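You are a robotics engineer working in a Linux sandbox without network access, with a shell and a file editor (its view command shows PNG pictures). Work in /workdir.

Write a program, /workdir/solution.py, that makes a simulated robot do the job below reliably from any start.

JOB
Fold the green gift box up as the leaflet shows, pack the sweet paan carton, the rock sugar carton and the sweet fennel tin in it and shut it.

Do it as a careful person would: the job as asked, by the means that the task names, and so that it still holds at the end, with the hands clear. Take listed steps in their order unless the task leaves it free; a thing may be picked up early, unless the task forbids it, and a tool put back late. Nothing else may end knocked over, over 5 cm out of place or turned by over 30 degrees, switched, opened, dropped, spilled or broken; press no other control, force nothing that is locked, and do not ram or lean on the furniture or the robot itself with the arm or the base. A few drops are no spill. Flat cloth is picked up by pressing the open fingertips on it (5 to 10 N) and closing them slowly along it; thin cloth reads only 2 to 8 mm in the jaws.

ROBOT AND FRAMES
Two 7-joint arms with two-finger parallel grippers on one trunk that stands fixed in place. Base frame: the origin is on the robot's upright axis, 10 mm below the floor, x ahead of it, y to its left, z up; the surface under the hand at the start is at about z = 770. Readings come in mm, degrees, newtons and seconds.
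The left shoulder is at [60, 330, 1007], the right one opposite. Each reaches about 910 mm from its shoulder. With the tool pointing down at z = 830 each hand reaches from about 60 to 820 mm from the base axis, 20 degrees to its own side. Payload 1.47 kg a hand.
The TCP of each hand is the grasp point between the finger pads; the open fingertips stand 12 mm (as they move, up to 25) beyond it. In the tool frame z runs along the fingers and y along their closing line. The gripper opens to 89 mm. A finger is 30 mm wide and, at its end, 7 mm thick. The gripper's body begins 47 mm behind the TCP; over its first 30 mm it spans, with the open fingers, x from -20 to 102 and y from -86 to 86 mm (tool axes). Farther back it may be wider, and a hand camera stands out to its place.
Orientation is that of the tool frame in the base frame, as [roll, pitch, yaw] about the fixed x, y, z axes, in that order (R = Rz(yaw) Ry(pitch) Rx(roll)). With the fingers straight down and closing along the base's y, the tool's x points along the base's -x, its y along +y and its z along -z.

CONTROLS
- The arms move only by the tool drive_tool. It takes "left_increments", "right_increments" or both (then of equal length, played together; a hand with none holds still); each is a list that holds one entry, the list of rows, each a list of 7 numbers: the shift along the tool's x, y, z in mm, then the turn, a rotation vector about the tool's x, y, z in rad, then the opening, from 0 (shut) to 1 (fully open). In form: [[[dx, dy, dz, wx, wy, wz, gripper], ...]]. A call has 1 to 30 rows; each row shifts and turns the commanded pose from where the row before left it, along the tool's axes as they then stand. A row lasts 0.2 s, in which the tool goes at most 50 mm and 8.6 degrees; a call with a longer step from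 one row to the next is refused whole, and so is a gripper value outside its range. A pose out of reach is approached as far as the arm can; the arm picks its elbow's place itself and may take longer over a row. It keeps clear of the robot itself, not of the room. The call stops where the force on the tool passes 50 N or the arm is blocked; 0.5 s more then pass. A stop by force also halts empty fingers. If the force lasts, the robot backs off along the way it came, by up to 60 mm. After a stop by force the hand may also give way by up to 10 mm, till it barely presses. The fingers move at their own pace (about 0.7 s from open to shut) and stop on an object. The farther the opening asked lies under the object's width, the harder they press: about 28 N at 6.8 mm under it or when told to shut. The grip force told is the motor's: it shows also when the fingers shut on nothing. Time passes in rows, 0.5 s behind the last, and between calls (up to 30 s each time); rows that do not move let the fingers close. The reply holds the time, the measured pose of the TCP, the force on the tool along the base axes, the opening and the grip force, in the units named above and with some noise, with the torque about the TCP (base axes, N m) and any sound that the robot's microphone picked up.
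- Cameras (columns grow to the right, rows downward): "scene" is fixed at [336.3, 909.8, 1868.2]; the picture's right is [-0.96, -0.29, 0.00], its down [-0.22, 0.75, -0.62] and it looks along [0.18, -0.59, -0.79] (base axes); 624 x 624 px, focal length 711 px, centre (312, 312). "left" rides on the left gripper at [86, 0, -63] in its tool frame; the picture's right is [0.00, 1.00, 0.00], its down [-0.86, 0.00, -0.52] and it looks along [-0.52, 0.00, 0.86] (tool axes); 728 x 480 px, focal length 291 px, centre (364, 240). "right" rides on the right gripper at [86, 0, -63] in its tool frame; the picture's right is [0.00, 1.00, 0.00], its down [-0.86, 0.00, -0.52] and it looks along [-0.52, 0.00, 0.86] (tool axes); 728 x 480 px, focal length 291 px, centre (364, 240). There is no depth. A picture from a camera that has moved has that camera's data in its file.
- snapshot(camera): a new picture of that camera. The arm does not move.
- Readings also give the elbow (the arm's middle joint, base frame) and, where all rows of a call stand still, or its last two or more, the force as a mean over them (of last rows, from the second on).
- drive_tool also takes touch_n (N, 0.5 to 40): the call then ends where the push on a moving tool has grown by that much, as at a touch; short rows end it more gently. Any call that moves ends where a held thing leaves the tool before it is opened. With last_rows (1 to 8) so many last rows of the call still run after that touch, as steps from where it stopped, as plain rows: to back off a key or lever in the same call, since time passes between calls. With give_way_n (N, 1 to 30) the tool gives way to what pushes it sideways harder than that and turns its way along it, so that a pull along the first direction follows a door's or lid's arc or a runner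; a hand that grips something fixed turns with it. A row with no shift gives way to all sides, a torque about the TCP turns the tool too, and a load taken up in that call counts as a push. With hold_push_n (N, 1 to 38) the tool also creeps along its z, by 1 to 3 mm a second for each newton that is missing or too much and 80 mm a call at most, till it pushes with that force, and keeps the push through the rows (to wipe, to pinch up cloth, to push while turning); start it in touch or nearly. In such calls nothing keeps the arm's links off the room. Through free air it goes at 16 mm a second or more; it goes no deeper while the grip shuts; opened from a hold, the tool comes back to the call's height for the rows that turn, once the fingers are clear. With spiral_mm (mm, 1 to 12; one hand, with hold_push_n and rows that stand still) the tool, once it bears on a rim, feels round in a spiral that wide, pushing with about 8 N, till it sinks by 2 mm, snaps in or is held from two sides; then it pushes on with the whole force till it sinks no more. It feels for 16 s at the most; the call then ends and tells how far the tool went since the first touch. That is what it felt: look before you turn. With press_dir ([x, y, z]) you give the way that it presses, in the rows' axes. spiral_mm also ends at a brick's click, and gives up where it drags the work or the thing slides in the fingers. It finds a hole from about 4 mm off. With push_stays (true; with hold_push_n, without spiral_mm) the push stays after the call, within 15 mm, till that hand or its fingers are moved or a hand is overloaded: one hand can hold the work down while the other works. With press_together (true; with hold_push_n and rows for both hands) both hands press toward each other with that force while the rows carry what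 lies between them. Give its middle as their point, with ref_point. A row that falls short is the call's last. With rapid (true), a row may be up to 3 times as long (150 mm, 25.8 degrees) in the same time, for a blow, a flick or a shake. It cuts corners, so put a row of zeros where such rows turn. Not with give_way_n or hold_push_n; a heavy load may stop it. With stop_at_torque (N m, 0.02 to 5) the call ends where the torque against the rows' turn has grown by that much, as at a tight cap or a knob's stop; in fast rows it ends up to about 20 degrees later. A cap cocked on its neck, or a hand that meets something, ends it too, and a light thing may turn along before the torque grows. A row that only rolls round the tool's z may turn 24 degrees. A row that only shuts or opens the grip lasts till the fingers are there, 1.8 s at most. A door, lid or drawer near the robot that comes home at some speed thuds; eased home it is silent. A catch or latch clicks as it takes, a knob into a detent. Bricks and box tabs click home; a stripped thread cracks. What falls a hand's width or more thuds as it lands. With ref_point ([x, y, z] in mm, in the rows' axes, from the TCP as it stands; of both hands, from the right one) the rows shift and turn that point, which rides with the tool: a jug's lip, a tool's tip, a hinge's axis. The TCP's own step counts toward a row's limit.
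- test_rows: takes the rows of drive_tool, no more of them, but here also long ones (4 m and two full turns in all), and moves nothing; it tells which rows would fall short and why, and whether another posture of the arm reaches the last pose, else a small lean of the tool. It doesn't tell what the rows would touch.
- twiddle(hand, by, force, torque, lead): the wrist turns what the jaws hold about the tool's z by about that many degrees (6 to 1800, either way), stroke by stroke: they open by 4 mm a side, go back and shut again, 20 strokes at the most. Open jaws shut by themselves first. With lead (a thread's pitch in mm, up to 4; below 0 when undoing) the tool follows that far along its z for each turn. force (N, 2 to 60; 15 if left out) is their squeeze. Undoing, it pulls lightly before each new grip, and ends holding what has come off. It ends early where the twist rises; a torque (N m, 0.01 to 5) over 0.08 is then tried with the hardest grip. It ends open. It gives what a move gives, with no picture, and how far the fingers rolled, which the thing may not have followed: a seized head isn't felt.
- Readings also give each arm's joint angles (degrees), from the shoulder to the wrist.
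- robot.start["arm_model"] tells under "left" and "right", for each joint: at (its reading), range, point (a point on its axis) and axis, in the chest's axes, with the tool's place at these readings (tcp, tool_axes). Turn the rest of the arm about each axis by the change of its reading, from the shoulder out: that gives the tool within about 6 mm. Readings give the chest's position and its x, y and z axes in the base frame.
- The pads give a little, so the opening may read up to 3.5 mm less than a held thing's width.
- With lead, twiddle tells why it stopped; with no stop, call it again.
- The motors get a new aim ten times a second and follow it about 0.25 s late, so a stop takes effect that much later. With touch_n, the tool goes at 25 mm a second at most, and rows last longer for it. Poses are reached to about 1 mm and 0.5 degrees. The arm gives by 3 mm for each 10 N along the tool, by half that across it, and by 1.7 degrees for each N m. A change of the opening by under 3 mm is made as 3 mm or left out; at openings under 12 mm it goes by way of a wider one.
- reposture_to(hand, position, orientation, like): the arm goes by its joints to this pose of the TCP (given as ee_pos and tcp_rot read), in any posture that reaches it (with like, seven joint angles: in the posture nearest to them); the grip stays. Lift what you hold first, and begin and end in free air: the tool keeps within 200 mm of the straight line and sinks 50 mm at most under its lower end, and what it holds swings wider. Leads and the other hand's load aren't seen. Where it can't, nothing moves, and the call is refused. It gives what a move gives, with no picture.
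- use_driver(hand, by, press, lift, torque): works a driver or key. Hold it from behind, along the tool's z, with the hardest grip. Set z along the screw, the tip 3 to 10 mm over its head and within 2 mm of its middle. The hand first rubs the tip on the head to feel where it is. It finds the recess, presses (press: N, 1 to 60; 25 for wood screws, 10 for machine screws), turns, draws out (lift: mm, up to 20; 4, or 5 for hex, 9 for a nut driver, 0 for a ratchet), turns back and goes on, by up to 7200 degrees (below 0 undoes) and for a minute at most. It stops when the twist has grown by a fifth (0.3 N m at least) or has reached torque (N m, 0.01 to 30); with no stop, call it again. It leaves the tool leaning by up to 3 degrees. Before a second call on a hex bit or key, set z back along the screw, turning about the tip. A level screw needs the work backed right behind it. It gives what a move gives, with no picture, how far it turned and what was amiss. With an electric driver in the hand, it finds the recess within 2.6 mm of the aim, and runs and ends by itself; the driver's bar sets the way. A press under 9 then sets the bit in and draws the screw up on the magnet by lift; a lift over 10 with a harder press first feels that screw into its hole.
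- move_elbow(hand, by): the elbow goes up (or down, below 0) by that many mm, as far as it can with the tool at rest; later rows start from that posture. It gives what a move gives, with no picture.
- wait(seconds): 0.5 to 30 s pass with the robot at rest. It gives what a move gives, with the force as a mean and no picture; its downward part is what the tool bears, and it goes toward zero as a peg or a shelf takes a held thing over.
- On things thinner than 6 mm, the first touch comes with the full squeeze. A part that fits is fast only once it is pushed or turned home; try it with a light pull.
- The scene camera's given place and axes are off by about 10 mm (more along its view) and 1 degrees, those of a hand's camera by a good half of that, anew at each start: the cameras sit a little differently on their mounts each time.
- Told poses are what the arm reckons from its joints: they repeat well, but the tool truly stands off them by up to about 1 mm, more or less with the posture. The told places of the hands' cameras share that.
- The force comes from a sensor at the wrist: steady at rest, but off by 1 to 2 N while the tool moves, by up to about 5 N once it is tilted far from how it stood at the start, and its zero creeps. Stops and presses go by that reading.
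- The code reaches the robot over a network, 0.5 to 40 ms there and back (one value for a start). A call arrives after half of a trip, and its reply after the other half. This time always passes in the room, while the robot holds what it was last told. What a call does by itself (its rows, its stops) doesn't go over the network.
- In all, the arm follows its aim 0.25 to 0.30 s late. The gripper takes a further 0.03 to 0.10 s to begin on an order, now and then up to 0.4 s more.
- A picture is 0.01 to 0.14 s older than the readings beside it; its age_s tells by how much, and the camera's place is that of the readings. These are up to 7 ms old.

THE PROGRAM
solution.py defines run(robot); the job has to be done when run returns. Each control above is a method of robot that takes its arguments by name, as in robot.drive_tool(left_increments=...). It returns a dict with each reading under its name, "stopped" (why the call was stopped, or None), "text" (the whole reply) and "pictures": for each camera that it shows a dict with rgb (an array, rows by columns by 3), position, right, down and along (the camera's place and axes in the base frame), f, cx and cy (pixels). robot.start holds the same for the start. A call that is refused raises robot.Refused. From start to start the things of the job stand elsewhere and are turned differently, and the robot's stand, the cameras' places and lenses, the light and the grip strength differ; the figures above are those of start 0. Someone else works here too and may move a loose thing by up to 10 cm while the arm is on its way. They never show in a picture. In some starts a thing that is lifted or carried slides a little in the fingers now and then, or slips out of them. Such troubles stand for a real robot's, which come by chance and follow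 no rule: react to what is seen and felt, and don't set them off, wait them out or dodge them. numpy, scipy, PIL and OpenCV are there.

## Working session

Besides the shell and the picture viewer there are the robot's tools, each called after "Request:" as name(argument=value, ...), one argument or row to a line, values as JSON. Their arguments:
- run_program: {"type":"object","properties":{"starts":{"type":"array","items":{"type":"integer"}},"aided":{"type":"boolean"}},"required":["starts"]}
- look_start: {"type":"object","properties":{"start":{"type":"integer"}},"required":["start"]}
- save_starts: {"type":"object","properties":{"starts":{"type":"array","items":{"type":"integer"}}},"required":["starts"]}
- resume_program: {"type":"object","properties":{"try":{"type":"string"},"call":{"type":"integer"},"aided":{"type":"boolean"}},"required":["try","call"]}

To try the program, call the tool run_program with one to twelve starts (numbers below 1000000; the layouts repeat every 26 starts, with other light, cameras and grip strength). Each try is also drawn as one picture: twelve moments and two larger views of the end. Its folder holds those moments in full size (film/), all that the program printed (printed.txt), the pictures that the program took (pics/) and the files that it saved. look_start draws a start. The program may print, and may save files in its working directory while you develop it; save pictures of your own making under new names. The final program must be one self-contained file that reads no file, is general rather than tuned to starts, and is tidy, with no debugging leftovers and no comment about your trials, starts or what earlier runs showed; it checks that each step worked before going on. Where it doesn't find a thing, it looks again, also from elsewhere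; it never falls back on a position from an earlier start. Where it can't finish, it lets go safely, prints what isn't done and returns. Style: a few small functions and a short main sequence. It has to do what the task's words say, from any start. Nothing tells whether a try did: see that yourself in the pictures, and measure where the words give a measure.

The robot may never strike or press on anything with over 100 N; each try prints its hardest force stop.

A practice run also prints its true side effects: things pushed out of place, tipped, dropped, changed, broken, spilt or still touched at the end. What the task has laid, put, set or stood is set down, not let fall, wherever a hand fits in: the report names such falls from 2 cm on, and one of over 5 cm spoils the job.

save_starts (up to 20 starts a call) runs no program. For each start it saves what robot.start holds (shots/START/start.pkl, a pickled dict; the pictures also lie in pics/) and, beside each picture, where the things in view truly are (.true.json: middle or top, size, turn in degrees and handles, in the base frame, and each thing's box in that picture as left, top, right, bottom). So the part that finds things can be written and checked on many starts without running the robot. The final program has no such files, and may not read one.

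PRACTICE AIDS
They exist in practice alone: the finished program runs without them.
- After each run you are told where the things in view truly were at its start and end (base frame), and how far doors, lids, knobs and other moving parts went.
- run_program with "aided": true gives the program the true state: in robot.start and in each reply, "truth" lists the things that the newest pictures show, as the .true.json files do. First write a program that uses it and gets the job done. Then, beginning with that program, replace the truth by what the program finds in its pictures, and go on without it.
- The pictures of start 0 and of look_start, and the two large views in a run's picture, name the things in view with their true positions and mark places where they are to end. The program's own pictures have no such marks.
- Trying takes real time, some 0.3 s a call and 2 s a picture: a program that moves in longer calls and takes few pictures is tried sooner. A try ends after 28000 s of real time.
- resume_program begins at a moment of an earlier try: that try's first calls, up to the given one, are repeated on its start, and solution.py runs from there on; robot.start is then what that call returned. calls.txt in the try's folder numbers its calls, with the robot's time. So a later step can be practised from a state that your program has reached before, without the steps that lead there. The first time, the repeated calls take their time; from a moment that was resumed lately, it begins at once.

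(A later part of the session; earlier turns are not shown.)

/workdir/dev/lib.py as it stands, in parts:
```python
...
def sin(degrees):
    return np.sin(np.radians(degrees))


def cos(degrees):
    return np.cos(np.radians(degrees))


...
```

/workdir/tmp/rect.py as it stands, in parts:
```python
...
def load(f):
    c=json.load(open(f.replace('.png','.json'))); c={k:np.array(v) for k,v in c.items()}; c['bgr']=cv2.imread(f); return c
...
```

```bash
cd /workdir; cat solution.py | sed -n 420,830p
```

```text
def panels():
    """The blank: each panel's parent, the way it points, its crease's distance from the middle, its outline."""
    table = {
        "base": (None, 0, 0, mirrored((81.5, -71.5), (81.5, 71.5))),
        "front": ("base", -90, 71.5, mirrored((81.5, -71.5), (81.5, -120.6))),
        "top": ("front", -90, 120.6, mirrored((81.5, -120.6), (81.5, -127.3))),
        "inner": ("top", -90, 127.3, mirrored((78, -127.3), (78, -173.5), (60, -173.5), (60, -176.5),
                                              (28, -176.5), (28, -173.5))),
        "back": ("base", 90, 71.5, mirrored((81.5, 71.5), (81.5, 120.6))),
        "lid": ("back", 90, 120.6, mirrored((77, 120.6), (77, 253.7))),
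        "flap": ("lid", 90, 253.7, mirrored((71.5, 253.7), (61, 294.3))),
    }
    for name, sign in (("right", 1), ("left", -1)):
        side, azimuth = f"{name}_side", 90 - 90 * sign
        for panel, *hinge, outline in (
                (side, "base", azimuth, 81.5, [(81.5, -68.2), (130.5, -68.2), (130.5, 68.2), (81.5, 68.2)]),
                (f"{name}_back_ear", side, 90, 68.2,
                 [(84, 68.2), (129, 68.2), (129, 105), (119, 124), (84, 124)]),
                (f"{name}_front_ear", side, -90, 68.2,
                 [(84, -68.2), (129, -68.2), (129, -108), (119, -127), (84, -127)]),
                (f"{name}_wing", "lid", azimuth, 77, [(77, 127), (102, 141), (117, 172), (117, 231), (77, 248)])):
            table[panel] = (*hinge, [(sign * x, y) for x, y in outline])
    return table


class Box(Thing):
    """The gift box. Its frame: the base's middle on the table, y toward the lid."""

    PANELS = panels()

    def __init__(self):
        super().__init__("gift box", GREEN)
        self.state.update(dict.fromkeys(self.PANELS, 0.0), lies_on="base")

    @property
    def folds(self):
        return {key: self.state[key] for key in (*self.PANELS, "lies_on")}

    @property
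    def tipped(self):
        return self.state["back"] if self.state["lies_on"] == "back" else 0

    def faces(self, eye):
        """The corners of each panel, on the face that is turned to the eye."""
        frames = {}
        for name, (parent, azimuth, distance, _) in self.PANELS.items():
            axes, shift = frames.get(parent, (np.eye(3), np.zeros(3)))
            bend, pivot = turn(toward(azimuth - 90), self.state[name]), distance * toward(azimuth)
            frames[name] = axes @ bend, shift + axes @ (pivot - bend @ pivot)
        flat_axes, flat_shift = frames[self.state["lies_on"]]
        to_world, faces = turn(UP, self.yaw) @ flat_axes.T, []
        for name, (axes, shift) in frames.items():
            face = (at_height(self.PANELS[name][3], 0) @ axes.T + shift - flat_shift) @ to_world.T
            face, normal = face + self.centre + 1.5 * UP, to_world @ axes[:, 2]
            faces.append(face + 1.5 * np.sign((eye - face[0]) @ normal) * normal)
        return faces

    def sticks_out(self, view):
        """The largest piece of card (mm2) that a picture shows outside the expected outline."""
        shape, card = self.silhouette(view), self.mask(view).astype(np.uint8)
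        pieces = cv2.connectedComponents(card)[1]
        outside = np.isin(pieces, pieces[(shape & card) > 0]) & (grown(shape, 5) == 0) & (grown(shape, 30) > 0)
        areas = np.bincount(cv2.connectedComponents((outside & view.clear).astype(np.uint8))[1].ravel())[1:]
        return areas.max(initial=0) * ((self.centre - view.place) @ view.axes[:, 2] / view.focal) ** 2

    def home_in(self, views):
        """Shifts and turns the box till it covers most of the green in the pictures."""
        greens = [(2.0 * self.mask(view) - 1) * view.clear for view in views]

        def mismatch(values):
            self.state.update(zip(("x", "y", "yaw"), values))
            return -sum(green[self.silhouette(view) > 0].sum() for green, view in zip(greens, views))

        corners = vec(*self.centre[:2], self.yaw) + np.vstack([np.zeros(3), np.diag([50, 50, 15])])
        mismatch(minimize(mismatch, corners[0], method="Nelder-Mead",
                          options={"initial_simplex": corners, "maxfev": 90}).x)

    def locate(self, views):
        """Finds the box, folded as expected; tells whether the pictures agree with that."""
        expected, folds = dict(self.state), self.folds
        slack = {name: 4 for name in self.PANELS if self.state[name] > 10 or name in ("back", "lid")}
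        for moved in (False, True):
            if moved:
                self.home_in(views)
            share = self.fit(views, {"x": 20, "y": 20, "yaw": 8, **slack})
            if share > (0.5 if moved else 0.65) and max(map(self.sticks_out, views)) < 400:
                return True
            self.state.update(folds if share > 0.65 else expected)
        return False


def near_edge(views, z):
    """Where the patterned cloth ends toward the robot: the line's normal and distance."""
    zone = (PLAN[..., 0] < 650) & (abs(PLAN[..., 1] - 200) < 400)
    cloth = sum(view.plan(view.patterned() | view.mask(GREEN), z) for view in views)[zone]
    lines = [(toward(azimuth), distance) for azimuth in range(-20, 21, 2) for distance in range(150, 560, 5)]
    return max(lines, key=lambda line: cloth[PLAN[zone] @ line[0][:2] > line[1]].sum())


# ---------------------------------------------------------------- the work place

# What a step asks of the box's place, as points in the box's frame: where the two wrists go, what has to lie
# over the table, and the rectangles (half width, front, back) that have to keep off the board.
Needs = namedtuple("Needs", "left right borne room")
Spot = namedtuple("Spot", "strain x y yaw room")


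class Bench:
    """The two hands and what is known of the things on the table."""

    def __init__(self, robot):
        self.robot, readings = robot, dict(robot.start)
        self.left, self.right = self.hands = [Hand(robot, name, readings) for name in ("left", "right")]
        self.left.mate, self.right.mate = self.right, self.left
        self.box, self.edge, self.views = Box(), None, []
        self.board = Board("sweets board", TAN, mirrored((100, -80), (100, 80)), 8)
        self.sweets = [Sweet("sweet paan carton", PINK, mirrored((45, -23), (45, 23)), (-40, 2)),
                       Sweet("rock sugar carton", BLUE, mirrored((21, -29), (21, 29)), (30, 33)),
                       Sweet("sweet fennel tin", ORANGE, [27 * toward(a)[:2] for a in range(0, 360, 18)], (30, -22))]

    def stand_by(self, hand, about=None, aside=190):
        about = self.box.centre if about is None else about
        hand.hover(about + vec(20, aside * hand.side, 0))

    def look(self, **expected):
        """Finds the box again, from other places if need be; tells whether it is folded as expected."""
        self.box.state.update(expected)
        about = self.box.point(0, 130 if self.box.tipped else 20)
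        for shift, aside in ((0, 190), (70, 240), (-50, 300)):
            for hand in sorted(self.hands, key=lambda hand: hand.side * (hand.tips - about)[1]):
                self.stand_by(hand, about + vec(shift, 0, 0), aside)
            self.views = [View(hand) for hand in self.hands]
            if self.box.locate(self.views):
                return True
        return False

    def check(self, failure, **expected):
        if not self.look(**expected):
            raise Trouble(failure)

    def clearance(self, centres, yaw, room):
        """How far rectangles in the box's frame keep off the board."""
        rim = [self.board.point(x, y)[:2] for x in range(-100, 101, 50) for y in range(-80, 81, 40)]
        x, y = np.moveaxis((rim - centres[..., None, :2]) @ turn(UP, yaw)[:2, :2], -1, 0)
        return np.min([np.max([abs(x) - half, front - y, y - back], 0) for half, front, back in room], (0, -1))

    def best_spot(self, needs, yaws):
        """The box's place and turn that suit a step best."""
        centres, (inward, distance), spots = PLAN[125:275, 125:260].reshape(-1, 2), self.edge, []
        for yaw in yaws:
            left, right, borne = (centres[:, None] + points @ turn(UP, -yaw)[:2, :2] for points in needs[:3])
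            reach = np.linalg.norm(np.hstack([left - self.left.shoulder[:2], right - self.right.shoulder[:2]]), axis=2)
            lacks = [reach.max(1) - 670, 260 - reach.min(1), 4 * (distance + 28 - (borne @ inward[:2]).min(1)),
                     4 * (22 - self.clearance(centres, yaw, needs.room)), self.board.centre[1] + 80 - centres[:, 1]]
            strain = (np.maximum(lacks, 0) ** 2).sum(0) + 0.005 * ((centres - [500, 170]) ** 2).sum(1)
            strain += 2 * abs(wrap(yaw - self.box.yaw)) + 5 * abs(yaw - np.mean(yaws))
            spots.append(Spot(strain.min(), *centres[strain.argmin()], yaw, needs.room))
        return min(spots)


def find_things(bench):
    """Finds the blank, the board and the table's edge."""
    box, board = bench.box, bench.board
    for about in (vec(560, 80, TABLE), vec(640, 160, TABLE), vec(480, 0, TABLE), vec(560, 280, TABLE)):
        for hand in bench.hands:
            hand.hover(about + vec(0, 200 * hand.side, 0), height=280)
        views = [View(hand) for hand in bench.hands]
        box.state["z"] = TABLE
        if box.search(views) > 0.4 and box.fit(views, {"x": 30, "y": 30, "z": 10, "yaw": 10}, bench.hands) > 0.7:
            board.state["z"] = box.state["z"]
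            first_views = [View(hand, bench.robot.start["pictures"][hand.name]) for hand in bench.hands]
            if board.search(views + first_views) > 0.5:
                board.fit(views, {"x": 20, "y": 20, "yaw": 8})
                bench.edge = near_edge(views, box.state["z"])
                return
        for hand in bench.hands:
            hand.mount = np.zeros(6)
    raise Trouble("the flat box or the sweets board isn't to be seen")


def calibrate(bench):
    """Feels the table's height through the blank and learns from its outline how the cameras sit."""
    box, left = bench.box, bench.left
    bench.stand_by(bench.right, aside=330)
    over = tips_at(box.point(0, 40, 20), tool(15))
    left.go(over.moved(60 * UP), over)
    if left.shift(-40 * UP, stride=2, touch_n=4):
        raise Trouble("the table isn't felt where it is seen")
    left.press(-6 * UP)
    box.state["z"] = left.tips[2] - 3
    left.ease_off()
    for _ in range(3):
        views = []
        for camera in (-75, 15, 105):
            left.hover(box.point(0, 50), camera)
            views.append(View(left))
        bench.stand_by(left)
        bench.stand_by(bench.right, aside=130)
        views.append(View(bench.right))
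        box.search(views)
        share = box.fit(views, {"x": 30, "y": 30, "yaw": 10}, bench.hands)
        if share > 0.85:
            return
        bench.stand_by(bench.right, aside=330)
    raise Trouble("the pictures of the flat box don't agree")


# ---------------------------------------------------------------- folding


class Crease:
    """A level crease, the way its flap points, and poses of a hand that works across it."""

    def __init__(self, middle, azimuth, camera=15, tilt=0):
        self.middle, self.azimuth, self.out = middle + 15 * abs(sin(tilt)) * UP, azimuth, toward(azimuth)
        self.camera = camera + wrap(azimuth + 90 - camera, 180)
        self.tilted = turn(toward(self.camera + 90), tilt)

    def jaws(self, out, up, lean, opening=0):
        """The fingertips so far out from the crease and above it, the wrist leaning outward."""
        axes = self.tilted @ tool(self.camera, lean, self.azimuth)
        return tips_at(self.middle + out * self.out + up * UP, axes, opening)

    def pusher(self, out, up, lean):
        """Shut fingers with their leading edge at this place."""
        return self.jaws(out + THICK * cos(lean), up - THICK * sin(lean), lean)

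    def under(self, angle, length, lean, depth=0):
        """The pusher, this deep behind the edge of a flap that stands at this angle."""
        slope = max(angle, 90 - lean)
        return self.pusher(length * cos(angle) + 1.5 * sin(angle) - depth * cos(slope),
                           length * sin(angle) - 1.5 * cos(angle) - depth * sin(slope) + 1.5, lean)

    def sweep(self, first, last, length):
        """The pusher's way with a flap. It goes deeper only when the edge has left the finger, where it would stick."""
        return [self.under(angle, length, 28, np.interp(angle, (80, 125), (7, 10)))
                for angle in np.linspace(first, last, int(abs(last - first) / 9) + 2)]


def pin(hand, point, axes, against=0, force=26):
    """Holds the card down on the table with shut fingers."""
    over = tips_at(point + (15 * abs(axes[2, 0]) + THICK * abs(axes[2, 1]) + 3) * UP, axes)
    hand.go(over.moved(90 * UP), over.moved(12 * UP), over.moved(6 * UP), over.moved(2 * UP))
    if not (hand.press(-8 * UP) and hand.press(6 * against - force * UP)):
        raise Trouble("the card can't be held down")


def meet_edge(hand, crease, length):
    """Slides a fingertip along the table till it pushes on the cut edge of a flat flap."""
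    hand.go(crease.pusher(length + 6, 80, -3), crease.pusher(length + 6, 7, -3))
    hand.sync()
    hand.go(crease.pusher(length + 6, 0.5, -3), stride=4)
    hand.press(-5 * UP)
    level = hand.tips[2]
    for step in (11, 3, 3, 3, 3):
        hand.shift(-step * crease.out, stride=2.5)
        if hand.tips[2] > level + 1.5:
            break
        if hand.force @ crease.out > 10:
            crease.middle = crease.middle + hand.pose.place - crease.pusher(length, 0, -3).place
            return True
    hand.ease_off(20)
    return False


def pry_up(hand, crease, length):
    """Bends a flat flap up by friction on its edge, so that a finger fits under it."""
    if not meet_edge(hand, crease, length):
        return False
    path = []
    for angle in np.linspace(0, 42, 13):
        along = crease.out * cos(angle) + UP * sin(angle)
        across = UP * cos(angle) - crease.out * sin(angle)
        lead = hand.give(-14 * along + 3.5 * min(1, angle / 12) * across)
        path.append(crease.under(angle, length, 0.4 * angle - 3).moved(lead))
    hand.go(*path)
    held = np.linalg.norm(hand.force) > 4
    hand.go(crease.under(38, length + 3, 15), crease.under(22, length + 5, 20),
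            crease.pusher(length + 4, 6, 25), stride=8)
    return held


def lift(hand, crease, length, angle):
    """Gets a finger under a flat flap and pushes it up to this angle."""
    if not any(pry_up(hand, crease, length) for _ in range(3)):
        raise Trouble("a flap doesn't come up")
    for _ in range(3):
        if hand.go(crease.pusher(length - 5, 6, 25), *crease.sweep(22, angle, length), stride=7):
            return
        hand.mate.press(-26 * UP)
        hand.go(crease.pusher(length + 6, 55, 25), crease.pusher(length + 6, 6, 25), stride=10)
    raise Trouble("a flap jams")


def fold_over(hand, crease, length, angle, dwell):
    """Folds a flat flap over to this angle and lets it spring back."""
    lift(hand, crease, length, angle)
    hand.wait(dwell)
    hand.go(*crease.sweep(angle, angle - 58, length)[::2],
            crease.pusher(length, 45, 28), crease.pusher(45, 80, 20))


def fold_ear(hand, crease, end):
    """Sweeps the ear at one end (+1 or -1) of a raised side inward and pinches it against the side."""
    along = end * toward(crease.azimuth + 90)

    def pose(beyond, inside, opening=0, height=15):
        jaws = crease.jaws(height * sin(7) - inside, height + inside * sin(7), 7, opening)
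        return jaws.moved((68.2 + beyond) * along)

    hand.go(pose(50, -35, 0, 90), pose(50, -35), pose(50, -15), pose(38, 10), pose(18, 24), stride=20)
    hand.go(pose(22, 24), *[pose(22, 2, 50)] * 4, stride=5)
    hand.go(pose(0, 2, 50), pose(-25, 8, 38), pose(-25, 4, 12), stride=10)
    hand.wait(1)
    hand.go(*[pose(-25, 8, 38)] * 3, pose(22, 8, 38), pose(22, 8, 38, 90), stride=20)


# ---------------------------------------------------------------- moving the box


def drag(bench, spot):
    """Drags the flat blank under the fingertips."""
    box, left = bench.box, bench.left
    for _ in range(3):
        by = vec(spot.x, spot.y, box.state["z"]) - box.centre
        if np.linalg.norm(by) < 18:
            return
        bench.stand_by(bench.right, aside=260 + max(0, -by[1]))
        pin(left, box.point(0, 30), tool(15), force=12)
        left.shift(1.1 * by, stride=6)
        left.ease_off()
        box.state.update(x=spot.x, y=spot.y)
        bench.check("the flat box is lost")


def nudge_round(bench, by):
    """Turns a blank that lies crosswise by pushing on the edge of its left end."""
    box, left = bench.box, bench.left
    end = np.sign(cos(box.yaw))
    edge, along = (117, 200) if end > 0 else (129, -88)
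    sign, pivot = end * np.sign(by), box.point(0, 53 - 135 * end)
    start = Crease(box.point(sign * edge, along), box.yaw + 90 - 90 * sign, -by).pusher(8, 0.5, -3)
    left.go(start.moved(80 * UP), start.moved(7 * UP))
    left.go(start, stride=4)
    left.press(-3 * UP)
    place, axes, _ = left.aim.moved(-8 * sign * toward(box.yaw))
    turns = [turn(UP, angle) for angle in np.linspace(0, by, 12)]
    left.go(*[Pose(pivot + spin @ (place - pivot), spin @ axes, 0) for spin in turns], stride=8)
    left.ease_off()
    x, y, _ = pivot + turn(UP, by) @ (box.centre - pivot)
    box.state.update(x=x, y=y, yaw=box.yaw + by)
    bench.check("the flat box is lost")


def lead(bench, spot, by, hold):
    """Leads the held box round the board to a spot, turning it by so much; tells whether it got there."""
    box, left, path = bench.box, bench.left, []
    for t in np.linspace(0, 1, 13)[1:]:
        centre, yaw = box.centre + t * (vec(spot.x, spot.y, box.state["z"]) - box.centre), box.yaw + t * by
        while bench.clearance(centre, yaw, spot.room) < 10:
            centre[1] += 4
        path.append(hold(centre, yaw))
    arrived = left.go(*path, stride=15, swing=4.5)
    yaw = box.yaw + wrap(azimuth_of(left.aim.axes[:, 0]) - azimuth_of(hold(box.centre, box.yaw).axes[:, 0]))
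    x, y, _ = box.centre + left.aim.place - hold(box.centre, yaw).place
    box.state.update(x=x, y=y, yaw=yaw)
    return arrived


def slide(bench, spot, side, lean=5):
    """Slides the box to a spot by a raised side (at 0 or 180 degrees in its frame)."""
    box, left = bench.box, bench.left

    def hold(centre, yaw, opening=0, up=22):
        crease = Crease(centre + 81.5 * toward(yaw + side), yaw + side, camera + yaw - box.yaw)
        return crease.jaws(up * sin(lean), 1.5 + up, lean, opening)

    for _ in range(5):
        by = wrap(spot.yaw - box.yaw)
        if abs(by) < 5 and np.linalg.norm(box.centre[:2] - spot[1:3]) < 15:
            return
        by = by / 2 if abs(by) > 110 else by
        camera = wrap(box.yaw + 90 + by / 2, 180) - by / 2
        bench.stand_by(bench.right, vec(480, min(spot.y, box.centre[1]), box.centre[2]), 360)
        left.go(hold(box.centre, box.yaw, 40, 95), hold(box.centre, box.yaw, 40))
        if left.jaws_to(0) > 0.8:
            lead(bench, spot, by, hold)
        left.jaws_to(40)
        left.shift(70 * UP)
        bench.check("the box is lost")
    raise Trouble("the box can't be slid into place")


def on_front_wall(centre, yaw, tipped=0, opening=0, up=22):
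    """The hold on the double front wall, with the box tipped about its back crease."""
    tipping = turn(toward(yaw), -tipped)
    tips = centre + 71.5 * toward(yaw + 90) + 1.5 * UP + tipping @ (139.7 * toward(yaw - 90) + up * UP)
    return tips_at(tips, tipping @ tool(yaw, 15, yaw), opening)


def grip_front_wall(bench):
    box, left = bench.box, bench.left
    bench.stand_by(bench.right, vec(480, 100, box.centre[2]), 320)
    left.go(*[on_front_wall(box.centre, box.yaw, box.tipped, 45, up) for up in (120, 85, 22)])
    if not 6 < left.jaws_to(0) < 14:
        raise Trouble("the front wall can't be gripped")


def release_front_wall(left, rise):
    left.jaws_to(40)
    clear = left.aim.moved(-55 * left.aim.axes[:, 2])
```

```bash
cd /workdir; cat solution.py | sed -n 830,1260p
```

```text
    clear = left.aim.moved(-55 * left.aim.axes[:, 2])
    left.go(clear, clear.moved(rise * UP))


def tip(box, left, angle):
    """Tips the held box about its back crease."""
    now = np.degrees(np.arcsin(min(1, abs(left.aim.axes[2, 1]))))
    left.go(*[on_front_wall(box.centre, box.yaw, a) for a in np.linspace(now, angle, int(abs(angle - now) / 5) + 2)])


def carry(bench, spot, tipped):
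    """Takes the tipped box to a spot by its front wall; the lid slides on the table."""
    grip_front_wall(bench)
    if not lead(bench, spot, wrap(spot.yaw - bench.box.yaw), lambda centre, yaw: on_front_wall(centre, yaw, tipped)):
        raise Trouble("the box doesn't get to its place")


# ---------------------------------------------------------------- the leaflet's steps

LID_ROOM = [(83, 25, 295), (126, 135, 250)]


def side_to_the_left(yaw):
    return 0 if sin(yaw) > 0 else 180


def side_needs(side, worker, pin_wrist):
    sign = cos(side)
    work = [(sign * x, y) for x, y in ((262, 0), (150, 118), (150, -118), (90, 86), (90, -86))]
    hold = [(sign * pin_wrist[0], sign * pin_wrist[1])]
    borne = [(sign * 140, 0), (-sign * 45, 0), (0, 60)]
    return Needs(*((work, hold) if worker == "left" else (hold, work)), borne, [(140, -175, 285)])


def fold_side(bench, side):
    """Folds the side at 0 or 180 degrees in the box's frame up, and its two ears in."""
    box, name, other = bench.box, *(("left", "right") if side else ("right", "left"))
    azimuth = wrap(box.yaw + side)
    worker = bench.left if azimuth > 0 else bench.right
    holder, out = worker.mate, toward(azimuth)
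    back, lean = (25, 11) if box.state[f"{other}_side"] > 45 else (45, 30)
    folds = {f"{name}_side": 81, f"{name}_back_ear": 92, f"{name}_front_ear": 92}
    for again in range(3):
        crease = Crease(box.point(81.5 * cos(side), 0), box.yaw + side, 0)
        pin(holder, box.centre - back * out, tool(crease.camera, lean, holder.side * (145 - abs(azimuth) / 2)), out)
        if not again:
            fold_over(worker, crease, 49, 158, 4)
        fold_ear(worker, crease, 1)
        fold_ear(worker, crease, -1)
        bench.stand_by(worker)
        holder.ease_off()
        if bench.look(**folds):
            return
    raise Trouble(f"the {name} side or its ears don't stay folded")


def turn_lengthwise(bench):
    """The arms get in each other's way over a blank that lies crosswise."""
    box = bench.box
    for _ in range(3):
        azimuth = wrap(box.yaw - 75, 180) + 75
        if 22 < azimuth < 135:
            return
        needs = Needs([(135, 53), (-135, 53)], [(0, 53 - 250 * cos(box.yaw))], [(175, 53), (-175, 53)],
                      [(130, -185, 300)])
        drag(bench, bench.best_spot(needs, [box.yaw]))
        nudge_round(bench, (45 if azimuth < 75 else 115) - azimuth)
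    raise Trouble("the flat box can't be turned")


def fold_first_side(bench):
    yaw = bench.box.yaw
    side = side_to_the_left(yaw)
    pin_wrist = 135 * toward(-145 - wrap(yaw + side) / 2) - vec(45, 0, 0)
    drag(bench, bench.best_spot(side_needs(side, "left", pin_wrist), [yaw]))
    fold_side(bench, side)


def fold_second_side(bench):
    side = 180 - side_to_the_left(bench.box.yaw)
    spot = min(bench.best_spot(side_needs(side, "right", (-77, 0)), [a - side for a in (-90, -75, -60)]),
               bench.best_spot(side_needs(side, "left", (-75, 15)), [a - side for a in (90, 105, 120)]))
    slide(bench, spot, 180 - side)
    fold_side(bench, side)


def on_inner_wall(front, inner, radius=35):
    """A point on the inner wall's face, from the front crease, at these angles of the two walls."""
    top, end = front + min(inner / 4, 20), front + inner
    return (49.1 * cos(front) + 6.7 * cos(top) + radius * cos(end) + 1.5 * sin(end),
            49.1 * sin(front) + 6.7 * sin(top) + radius * sin(end) - 1.5 * cos(end) + 1.5)


def raise_front_wall(bench):
    """Lifts the inner wall and draws the front wall up by it."""
    box, left = bench.box, bench.left
    pin(bench.right, box.point(0, 22), tool(box.yaw - 90, 25, box.yaw + 155), toward(box.yaw - 90))
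    lift(left, Crease(box.point(9, -121.5), box.yaw - 90, 90), 52.5, 55)
    crease = Crease(box.point(12, -71.5), box.yaw - 90, 90, 15)
    left.go(*[crease.pusher(*on_inner_wall(0, a), 25) for a in (65, 75, 85)], stride=7)
    left.go(*[crease.pusher(*on_inner_wall(a, 85), 25 - 0.29 * a) for a in np.linspace(8, 87, 10)], stride=8)


def roll_inner_wall(box, left):
    """Rolls the inner wall down over the ears, between the jaws."""
    crease = Crease(box.point(20, -71.5), box.yaw - 90, 90, 15)

    def astride(inner, outer, height):
        return crease.jaws((inner + outer) / 2, height, 0, outer - inner)

    left.go(astride(-26, 16, 64), astride(-31, 16, 54), astride(-31, 12, 46), astride(-29, 10, 38),
            astride(-25, 8, 29), stride=3)
    left.go(*[astride(-22, 8, 13)] * 4, stride=2)
    for _ in range(3):
        left.go(*[astride(-15, 2, 13)] * 3)
        left.go(*[astride(-5, -5, 13)] * 4)
        if 6 < left.pose.opening < 12:
            return
    raise Trouble("the inner wall doesn't fold down")


def press_tabs_home(box, left, right):
    """The right hand presses on the wall's top while the left jaws guide the inner wall."""
    right.ease_off(70)
    axes, top, push = tool(box.yaw - 90, 30, box.yaw + 168), box.point(-50, -66), toward(box.yaw + 90) / 7 - UP
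    right.go(tips_at(box.point(-50, 20, 80), axes), tips_at(top + 75 * UP, axes), tips_at(top + 59 * UP, axes))
    heard = left.clicks + right.clicks
    for _ in range(4):
        left.jaws_to(13)
        left.jaws_to(9.3)
        for force in (8, 18, 28, 35):
            right.press(force * push)
        right.wait(1)
        if left.clicks + right.clicks >= heard + 2:
            break
        left.jaws_to(0)
        right.ease_off(10)
    right.ease_off(70)
    left.jaws_to(30)
    left.shift(70 * UP)


def seat_inner_wall(bench):
    """Presses straight down on the double wall, so that its top lies level and its tabs sit deep."""
    box, left = bench.box, bench.left
    bench.stand_by(bench.right, aside=280)
    pin(left, box.point(0, -68, 51), tool(50 + wrap(box.yaw + 40, 180)), force=42)
    left.wait(3)
    left.ease_off(160)
    bench.check("the front wall isn't locked", front=89, top=87, inner=92, left_side=90, right_side=90)


def fold_front(bench):
    needs = Needs([(9, -298), (82, -245), (90, -60)], [(-183, -38), (-104, 70)], [(0, 62)],
                  [(90, -175, 290), (115, 135, 250)])
    slide(bench, bench.best_spot(needs, [85, 95, 105, 115, 125, 135]), side_to_the_left(bench.box.yaw))
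    raise_front_wall(bench)
    roll_inner_wall(bench.box, bench.left)
    press_tabs_home(bench.box, *bench.hands)
    seat_inner_wall(bench)


def fold_back(bench):
    """Folds the back wall by tipping the box onto it, side-on to the arm; the lid stays flat on the table."""
    box, left = bench.box, bench.left
    needs = Needs([(70, 355), (82, 0)], [(0, -150)], [(-80, 120), (0, 200), (-65, -55)], [(85, -75, 72), *LID_ROOM])
    slide(bench, bench.best_spot(needs, [15]), 0, lean=0)
    grip_front_wall(bench)
    tip(box, left, 90)
    left.wait(6)
    tip(box, left, 45)
    release_front_wall(left, 60)
    bench.check("the back wall doesn't fold", back=41, lies_on="back")


def turn_lid_outward(bench):
    needs = Needs([(248, 200), (0, 425), (70, 175)], [(-136, 145), (-248, 200), (-103, 200)],
                  [(125, 200), (-125, 215), (-15, 300)], LID_ROOM)
    carry(bench, bench.best_spot(needs, [45, 55, 65, 75]), 45)
    release_front_wall(bench.left, 60)
    bench.check("the box is lost")


def fold_right_wing_and_flap(bench):
    """The flap is only creased: its spring is what keeps the lid shut."""
    box, left, right = bench.box, bench.left, bench.right
    pin(right, box.point(-25, 175), tool(box.yaw - 90, 25, box.yaw - 165), toward(box.yaw + 45))
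    fold_over(left, Crease(box.point(77, 200), box.yaw), 40, 164, 2)
    fold_over(left, Crease(box.point(0, 253.7), box.yaw + 90), 40, 95, 1)
    bench.stand_by(left, box.point(0, 187))
    right.ease_off()
    bench.check("the right wing or the flap doesn't fold", flap=48, right_wing=90)


def fold_left_wing(bench):
    box, left, right = bench.box, bench.left, bench.right
    pin(left, box.point(25, 185), tool(box.yaw - 90, 12, box.yaw), toward(box.yaw + 180))
    fold_over(right, Crease(box.point(-77, 200), box.yaw + 180), 40, 166, 2)
    bench.stand_by(right, box.point(0, 187))
    left.ease_off(130)
    bench.check("the left wing doesn't fold", left_wing=90)


def set_upright(bench):
    """Sets the box back on its base, its front toward the sweets."""
    needs = Needs([(0, 390), (70, -68)], [(0, -190), (0, -75), (30, 15)], [(-65, 55), (-65, -55)], [(85, -85, 72)])
    carry(bench, bench.best_spot(needs, [0, 10, 20]), 38)
    tip(bench.box, bench.left, 0)
    release_front_wall(bench.left, 150)
    bench.check("the box doesn't stand on its base", lies_on="base")


# ---------------------------------------------------------------- packing and shutting


def find_sweets(bench, missing):
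    """Looks for sweets on the board, then around it and on the way to the box, from several sides."""
    board, level = bench.board.centre, bench.box.state["z"]
    between = (board + bench.box.centre) / 2

    def seen(sweet):
        sweet.state["z"] = level + 8
        match = sweet.search(views, np.linalg.norm(PLAN - about[:2], axis=2) < radius)
        sweet.state["z"] = level + 8 * bench.board.holds(sweet, 100, 80)
        share = sweet.fit(views, {"x": 15, "y": 15, "yaw": 8})
        return match + share > 1.4

    for about, camera, radius in ((board, 15, 150), (between, 15, 200), (board, 70, 240), (between, 70, 260),
                                  (board, -40, 260), (between, -40, 260)):
        if missing:
            bench.right.hover(about - 20 * toward(camera), camera, 0, 175)
            views = [View(bench.right)]
            missing = [sweet for sweet in missing if not seen(sweet)]
    if missing:
        raise Trouble(f"the {missing[0].name} isn't to be seen")


def is_inside(bench, sweet):
    """Tells whether the last pictures of the box show a sweet in it."""
    zone = np.linalg.norm(PLAN - bench.box.centre[:2], axis=2) < 100
    sweet.state["z"] = bench.box.state["z"] + 3
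    view = max(bench.views, key=lambda view: sweet.search([view], zone))
    return sweet.search([view], zone) > 0.55 and bench.box.holds(sweet, 70, 60)


def best_grasp(bench, sweet):
    """The room that the open fingers have at a sweet (4 mm will do), and the camera's azimuth for it."""
    others = np.vstack([bench.box.along(mirrored((81 + more, -68 - more), (81 + more, 68 + more))) for more in (-6, 9)]
                       + [other.along(other.outline) for other in bench.sweets if other is not sweet])

    def room(camera):
        x, y, _ = abs((others - sweet.centre) @ turn(UP, camera)).T
        return np.maximum(x - 15, y - sweet.width / 2 - 17).min(initial=4)

    camera = max((60, 30, 90, 0, 120, -30), key=room) if sweet.round else 40 + wrap(sweet.yaw - 40, 180)
    return room(camera), camera


def pick_up(hand, sweet, camera):
    """Grips a sweet lightly, if it still lies where it was seen; tells whether it is held."""
    grasp = tips_at(sweet.centre + 5 * UP, tool(camera), sweet.width)._replace(opening=sweet.width + 18)
    hand.go(grasp.moved(110 * UP), grasp.moved(32 * UP), grasp.moved(30 * UP))
    if sweet.fit([View(hand)], {"x": 2, "y": 2}) > 0.45 and hand.go(grasp, stride=3, touch_n=5):
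        hand.jaws_to(sweet.width + 6)
        hand.jaws_to(sweet.width - 3)
    return hand.shift(58 * UP, stride=20) and hand.grips


def put_in(hand, box, slot):
    """Sets a held sweet down in its slot, or back where it came from if it catches on a wall."""
    for down in (tips_at(box.point(*slot, 3 + 5), tool(box.yaw + 90), hand.aim.opening), hand.aim.moved(-58 * UP)):
        if hand.go(down.moved(63 * UP), stride=25) and hand.go(down.moved(10 * UP), stride=4, touch_n=5):
            hand.go(down, stride=2, touch_n=5)
        if not hand.grips or hand.pose.place[2] < down.place[2] + 26:
            break
        hand.shift(15 * UP)
    hand.jaws_to(down.opening + 9)


def pack(bench):
    """Packs the sweets in their order, unless one is in the way of another or has fallen beside its slot."""
    box = bench.box
    for _ in range(10):
        outside = [sweet for sweet in bench.sweets if not is_inside(bench, sweet)]
        find_sweets(bench, outside)
        astray = [sweet for sweet in bench.sweets if sweet not in outside and best_grasp(bench, sweet)[0] > 0
                  and np.linalg.norm(sweet.centre - box.point(*sweet.slot)) > 14]
        if not outside:
            return
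        sweet = max(astray + outside, key=lambda sweet: best_grasp(bench, sweet)[0])
        hand = min(bench.right, bench.left, key=lambda hand: max(695, hand.span(sweet.centre, box.point(*sweet.slot))))
        bench.stand_by(hand.mate, sweet.centre if hand is bench.left else box.centre, 300)
        if pick_up(hand, sweet, best_grasp(bench, sweet)[1]):
            put_in(hand, box, sweet.slot)
        hand.shift(80 * UP, stride=20)
        bench.check("the box is lost")
    raise Trouble("the sweets can't be put in")


def on_lid(box, back, lid, radius):
    """The pusher on the lid's outer face, at these angles of back wall and lid."""
    slope = back + lid
    return Crease(box.point(0, 71.5), box.yaw + 90).pusher(
        49.1 * cos(back) + radius * cos(slope) + 1.5 * sin(slope),
        49.1 * sin(back) + radius * sin(slope) - 1.5 * cos(slope) + 1.5, 35)


def in_front(box, y, z, lean):
    return tips_at(box.point(0, y, z), tool(box.yaw - 90, lean, box.yaw - 90))


def swing_lid_over(box, left, right):
    """The right hand steadies the box, the left one swings back wall and lid up and the wings in."""
    right.go(in_front(box, -125, 110, 25), in_front(box, -100, 62, 25), in_front(box, -73, 58, 25))
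    right.go(in_front(box, -73, 53, 25), stride=3)
    right.press(-7 * UP)
    behind = [on_lid(box, back, 0, 135) for back in (27, 38, 46, 54)]
    behind = [pose.moved(15 * pose.axes[:, 2]) for pose in behind]
    left.go(behind[0].moved(110 * UP), *behind, *[on_lid(box, back, 0, 118) for back in (62, 70, 78, 86)],
            *[on_lid(box, 90, lid, 118 - 1.2 * lid) for lid in range(4, 53, 8)], stride=20)
    right.go(in_front(box, -73, 58, 25), in_front(box, -112, 76, 15), in_front(box, -112, 77, 0))
    left.go(on_lid(box, 90, 60, 55), on_lid(box, 90, 66, 55), stride=8)


def tuck_flap(box, left, right):
    """Bends the flap just far enough to pass behind the front wall, and lowers the lid till it is caught there."""
    def on_flap(slope):
        return in_front(box, -66.6 - 40 * cos(slope), max(54, 91.7 - 40 * sin(slope)), 0)

    right.go(*[on_flap(slope) for slope in range(14, 78, 7)], stride=4)
    for slope in (82, 87, 92, 98):
        right.go(on_flap(slope), stride=4)
        left.go(on_lid(box, 90, 72, 55), on_lid(box, 90, 80, 55), stride=2)
        if left.force[2] < 14:
            break
        left.go(on_lid(box, 90, 67, 55), stride=4)
    right.go(in_front(box, -95, 56, 0), in_front(box, -120, 130, 25))


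def press_level(box, left):
    """Pushes the lid down till it is level with the walls."""
    for _ in range(10):
        above = left.tips[2] - box.state["z"] - 54.5
        if above < 0.8 or left.force[2] > 25:
            return
        left.shift(-min(0.7 * above, 4) * UP, stride=1.5)


def shut(bench):
    box, left, right = bench.box, bench.left, bench.right
    for _ in range(3):
        swing_lid_over(box, left, right)
        tuck_flap(box, left, right)
        press_level(box, left)
        left.wait(6)
        left.ease_off()
        left.wait(3)
        if bench.look(back=90, lid=92, flap=88) and box.state["lid"] > 85:
            return
        if not any(bench.look(back=back, lid=lid, flap=55) for back, lid in ((52, 45), (80, 58), (88, 75))):
            break
    raise Trouble("the lid doesn't stay shut")


# ---------------------------------------------------------------- the job

STEPS = (turn_lengthwise, fold_first_side, fold_second_side, fold_front, fold_back, turn_lid_outward,
         fold_right_wing_and_flap, fold_left_wing, set_upright, seat_inner_wall, pack, shut)


def let_go(bench):
    """Sets down a sweet that is held, opens the jaws and draws the hands back."""
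    for hand in bench.hands:
        hand.sync()
        if hand.grips and hand.pose.opening > 16:
            hand.shift(-120 * UP, stride=4, touch_n=5)
        hand.jaws_to(min(FULL, hand.pose.opening + 12))
        hand.shift(-50 * hand.aim.axes[:, 2])
        hand.shift(max(0, TABLE + 200 - hand.tips[2]) * UP)


def attempt(bench, step):
    """Does a step, and begins it anew if a failure has left the box folded as it was."""
    folds = bench.box.folds
    for tries_left in (2, 1, 0):
        try:
            return step(bench)
        except (Trouble, bench.robot.Refused) as trouble:
            let_go(bench)
            if not (tries_left and bench.look(**folds)):
                raise
            print(f"Trying again: {trouble}.")


def run(robot):
    bench, to_do = Bench(robot), list(STEPS)
    try:
        find_things(bench)
        calibrate(bench)
        while to_do:
            attempt(bench, to_do[0])
            del to_do[0]
        print("The gift box is folded, packed and shut.")
    except (Trouble, robot.Refused) as trouble:
        print(f"Stopped: {trouble}. Not done:", ", ".join(step.__name__.replace("_", " ") for step in to_do))
```

View /workdir/runs/062_start131/film.png

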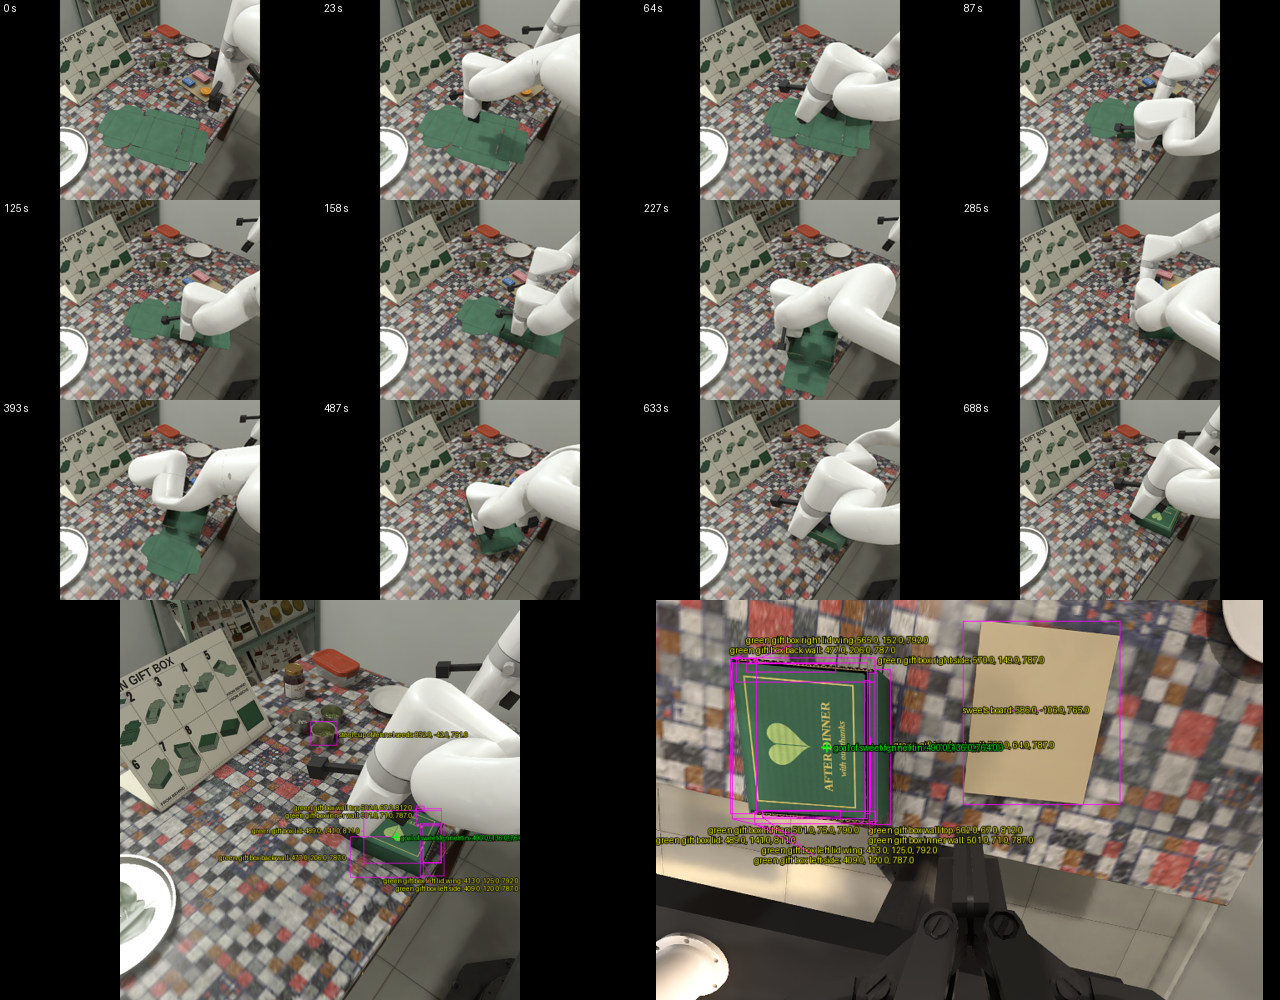

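```bash
cd /workdir; cat > tmp/bm.py <<'E'
import sys, json, glob, numpy as np, cv2
d=sys.argv[1]; z=float(sys.argv[2]); cam=sys.argv[3]
fs=sorted(glob.glob(f'{d}/pics/*_{cam}.png'))
tiles=[]
X,Y=np.meshgrid(np.arange(850,330,-2.),np.arange(420,-260,-2.),indexing='ij')
for f in fs[int(sys.argv[4]):int(sys.argv[5])]:
    j=json.load(open(f[:-3]+'json')); im=cv2.imread(f)
    P=np.stack([X,Y,np.full_like(X,z)],-1)-j['position']
    a=np.array([j['right'],j['down'],j['along']]).T
    L=P@a
    u=j['f']*L[...,0]/np.maximum(L[...,2],1)+j['cx']; v=j['f']*L[...,1]/np.maximum(L[...,2],1)+j['cy']
    t=cv2.remap(im,u.astype(np.float32),v.astype(np.float32),cv2.INTER_LINEAR)
    for (bx,by,ya),c in zip(eval(sys.argv[6]),((0,0,255),(255,255,0))):
        R=np.array([[np.cos(np.radians(ya)),-np.sin(np.radians(ya))],[np.sin(np.radians(ya)),np.cos(np.radians(ya))]])
        p=np.array([[100,80],[100,-80],[-100,-80],[-100,80]])@R.T+[bx,by]
        q=np.stack([(420-p[:,1])/2,(850-p[:,0])/2],1).round().astype(np.int32)
        cv2.polylines(t,[q],True,c,1)
    cv2.putText(t,f.split('/')[-1][:3],(3,16),0,0.6,(0,255,255),2)
    tiles.append(t)
while len(tiles)%4: tiles.append(tiles[0]*0)
cv2.imwrite('tmp/bm.png',np.vstack([np.hstack(tiles[i:i+4]) for i in range(0,len(tiles),4)]))
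E
python3 tmp/bm.py runs/062_start131 768 right 0 16 "[(603,-68,171),(586,-106,-171)]"; head -c 1500 runs/062_start131/calls.txt
```

```text
1 4.3 s reposture_to
2 6.1 s drive_tool
3 9.8 s reposture_to
4 11.7 s drive_tool
5 11.7 s snapshot
6 11.8 s snapshot
7 15.8 s drive_tool
8 18.2 s drive_tool
9 20.8 s drive_tool
10 21.8 s drive_tool
11 23.2 s drive_tool
12 26.6 s drive_tool
13 26.6 s snapshot
14 30.0 s drive_tool
15 30.0 s snapshot
16 33.4 s drive_tool
17 33.4 s snapshot
18 36.8 s drive_tool
19 38.9 s drive_tool
20 38.9 s snapshot
21 42.7 s drive_tool
22 45.4 s drive_tool
23 46.4 s drive_tool
24 47.3 s drive_tool
25 52.9 s drive_tool
26 54.2 s drive_tool
27 56.5 s drive_tool
28 58.1 s drive_tool
29 58.1 s snapshot
30 58.1 s snapshot
31 61.2 s drive_tool
32 62.1 s drive_tool
33 62.9 s drive_tool
34 64.4 s drive_tool
35 66.6 s drive_tool
36 67.5 s drive_tool
37 68.2 s drive_tool
38 69.0 s drive_tool
39 70.5 s drive_tool
40 73.7 s drive_tool
41 75.8 s drive_tool
42 81.0 s drive_tool
43 85.1 s drive_tool
44 87.3 s drive_tool
45 91.0 s drive_tool
46 93.3 s drive_tool
47 95.3 s drive_tool
48 96.4 s drive_tool
49 99.0 s drive_tool
50 103.7 s drive_tool
51 106.1 s drive_tool
52 108.0 s drive_tool
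53 109.2 s drive_tool
54 111.7 s drive_tool
55 113.6 s drive_tool
56 115.0 s drive_tool
57 117.1 s drive_tool
58 118.3 s drive_tool
59 118.3 s snapshot
60 118.3 s snapshot
61 121.0 s drive_tool
62 123.1 s drive_tool
63 124.7 s drive_tool
64 127.6 s drive_tool
65 129.2 s drive_tool
66 130.1 s drive_tool
67 132.1 s drive_tool
68 134.2 s drive_tool
69 134.2 s snapshot
70 134.2 s snapshot
71 137.4 s drive_tool
72 138.3 s drive_to
```

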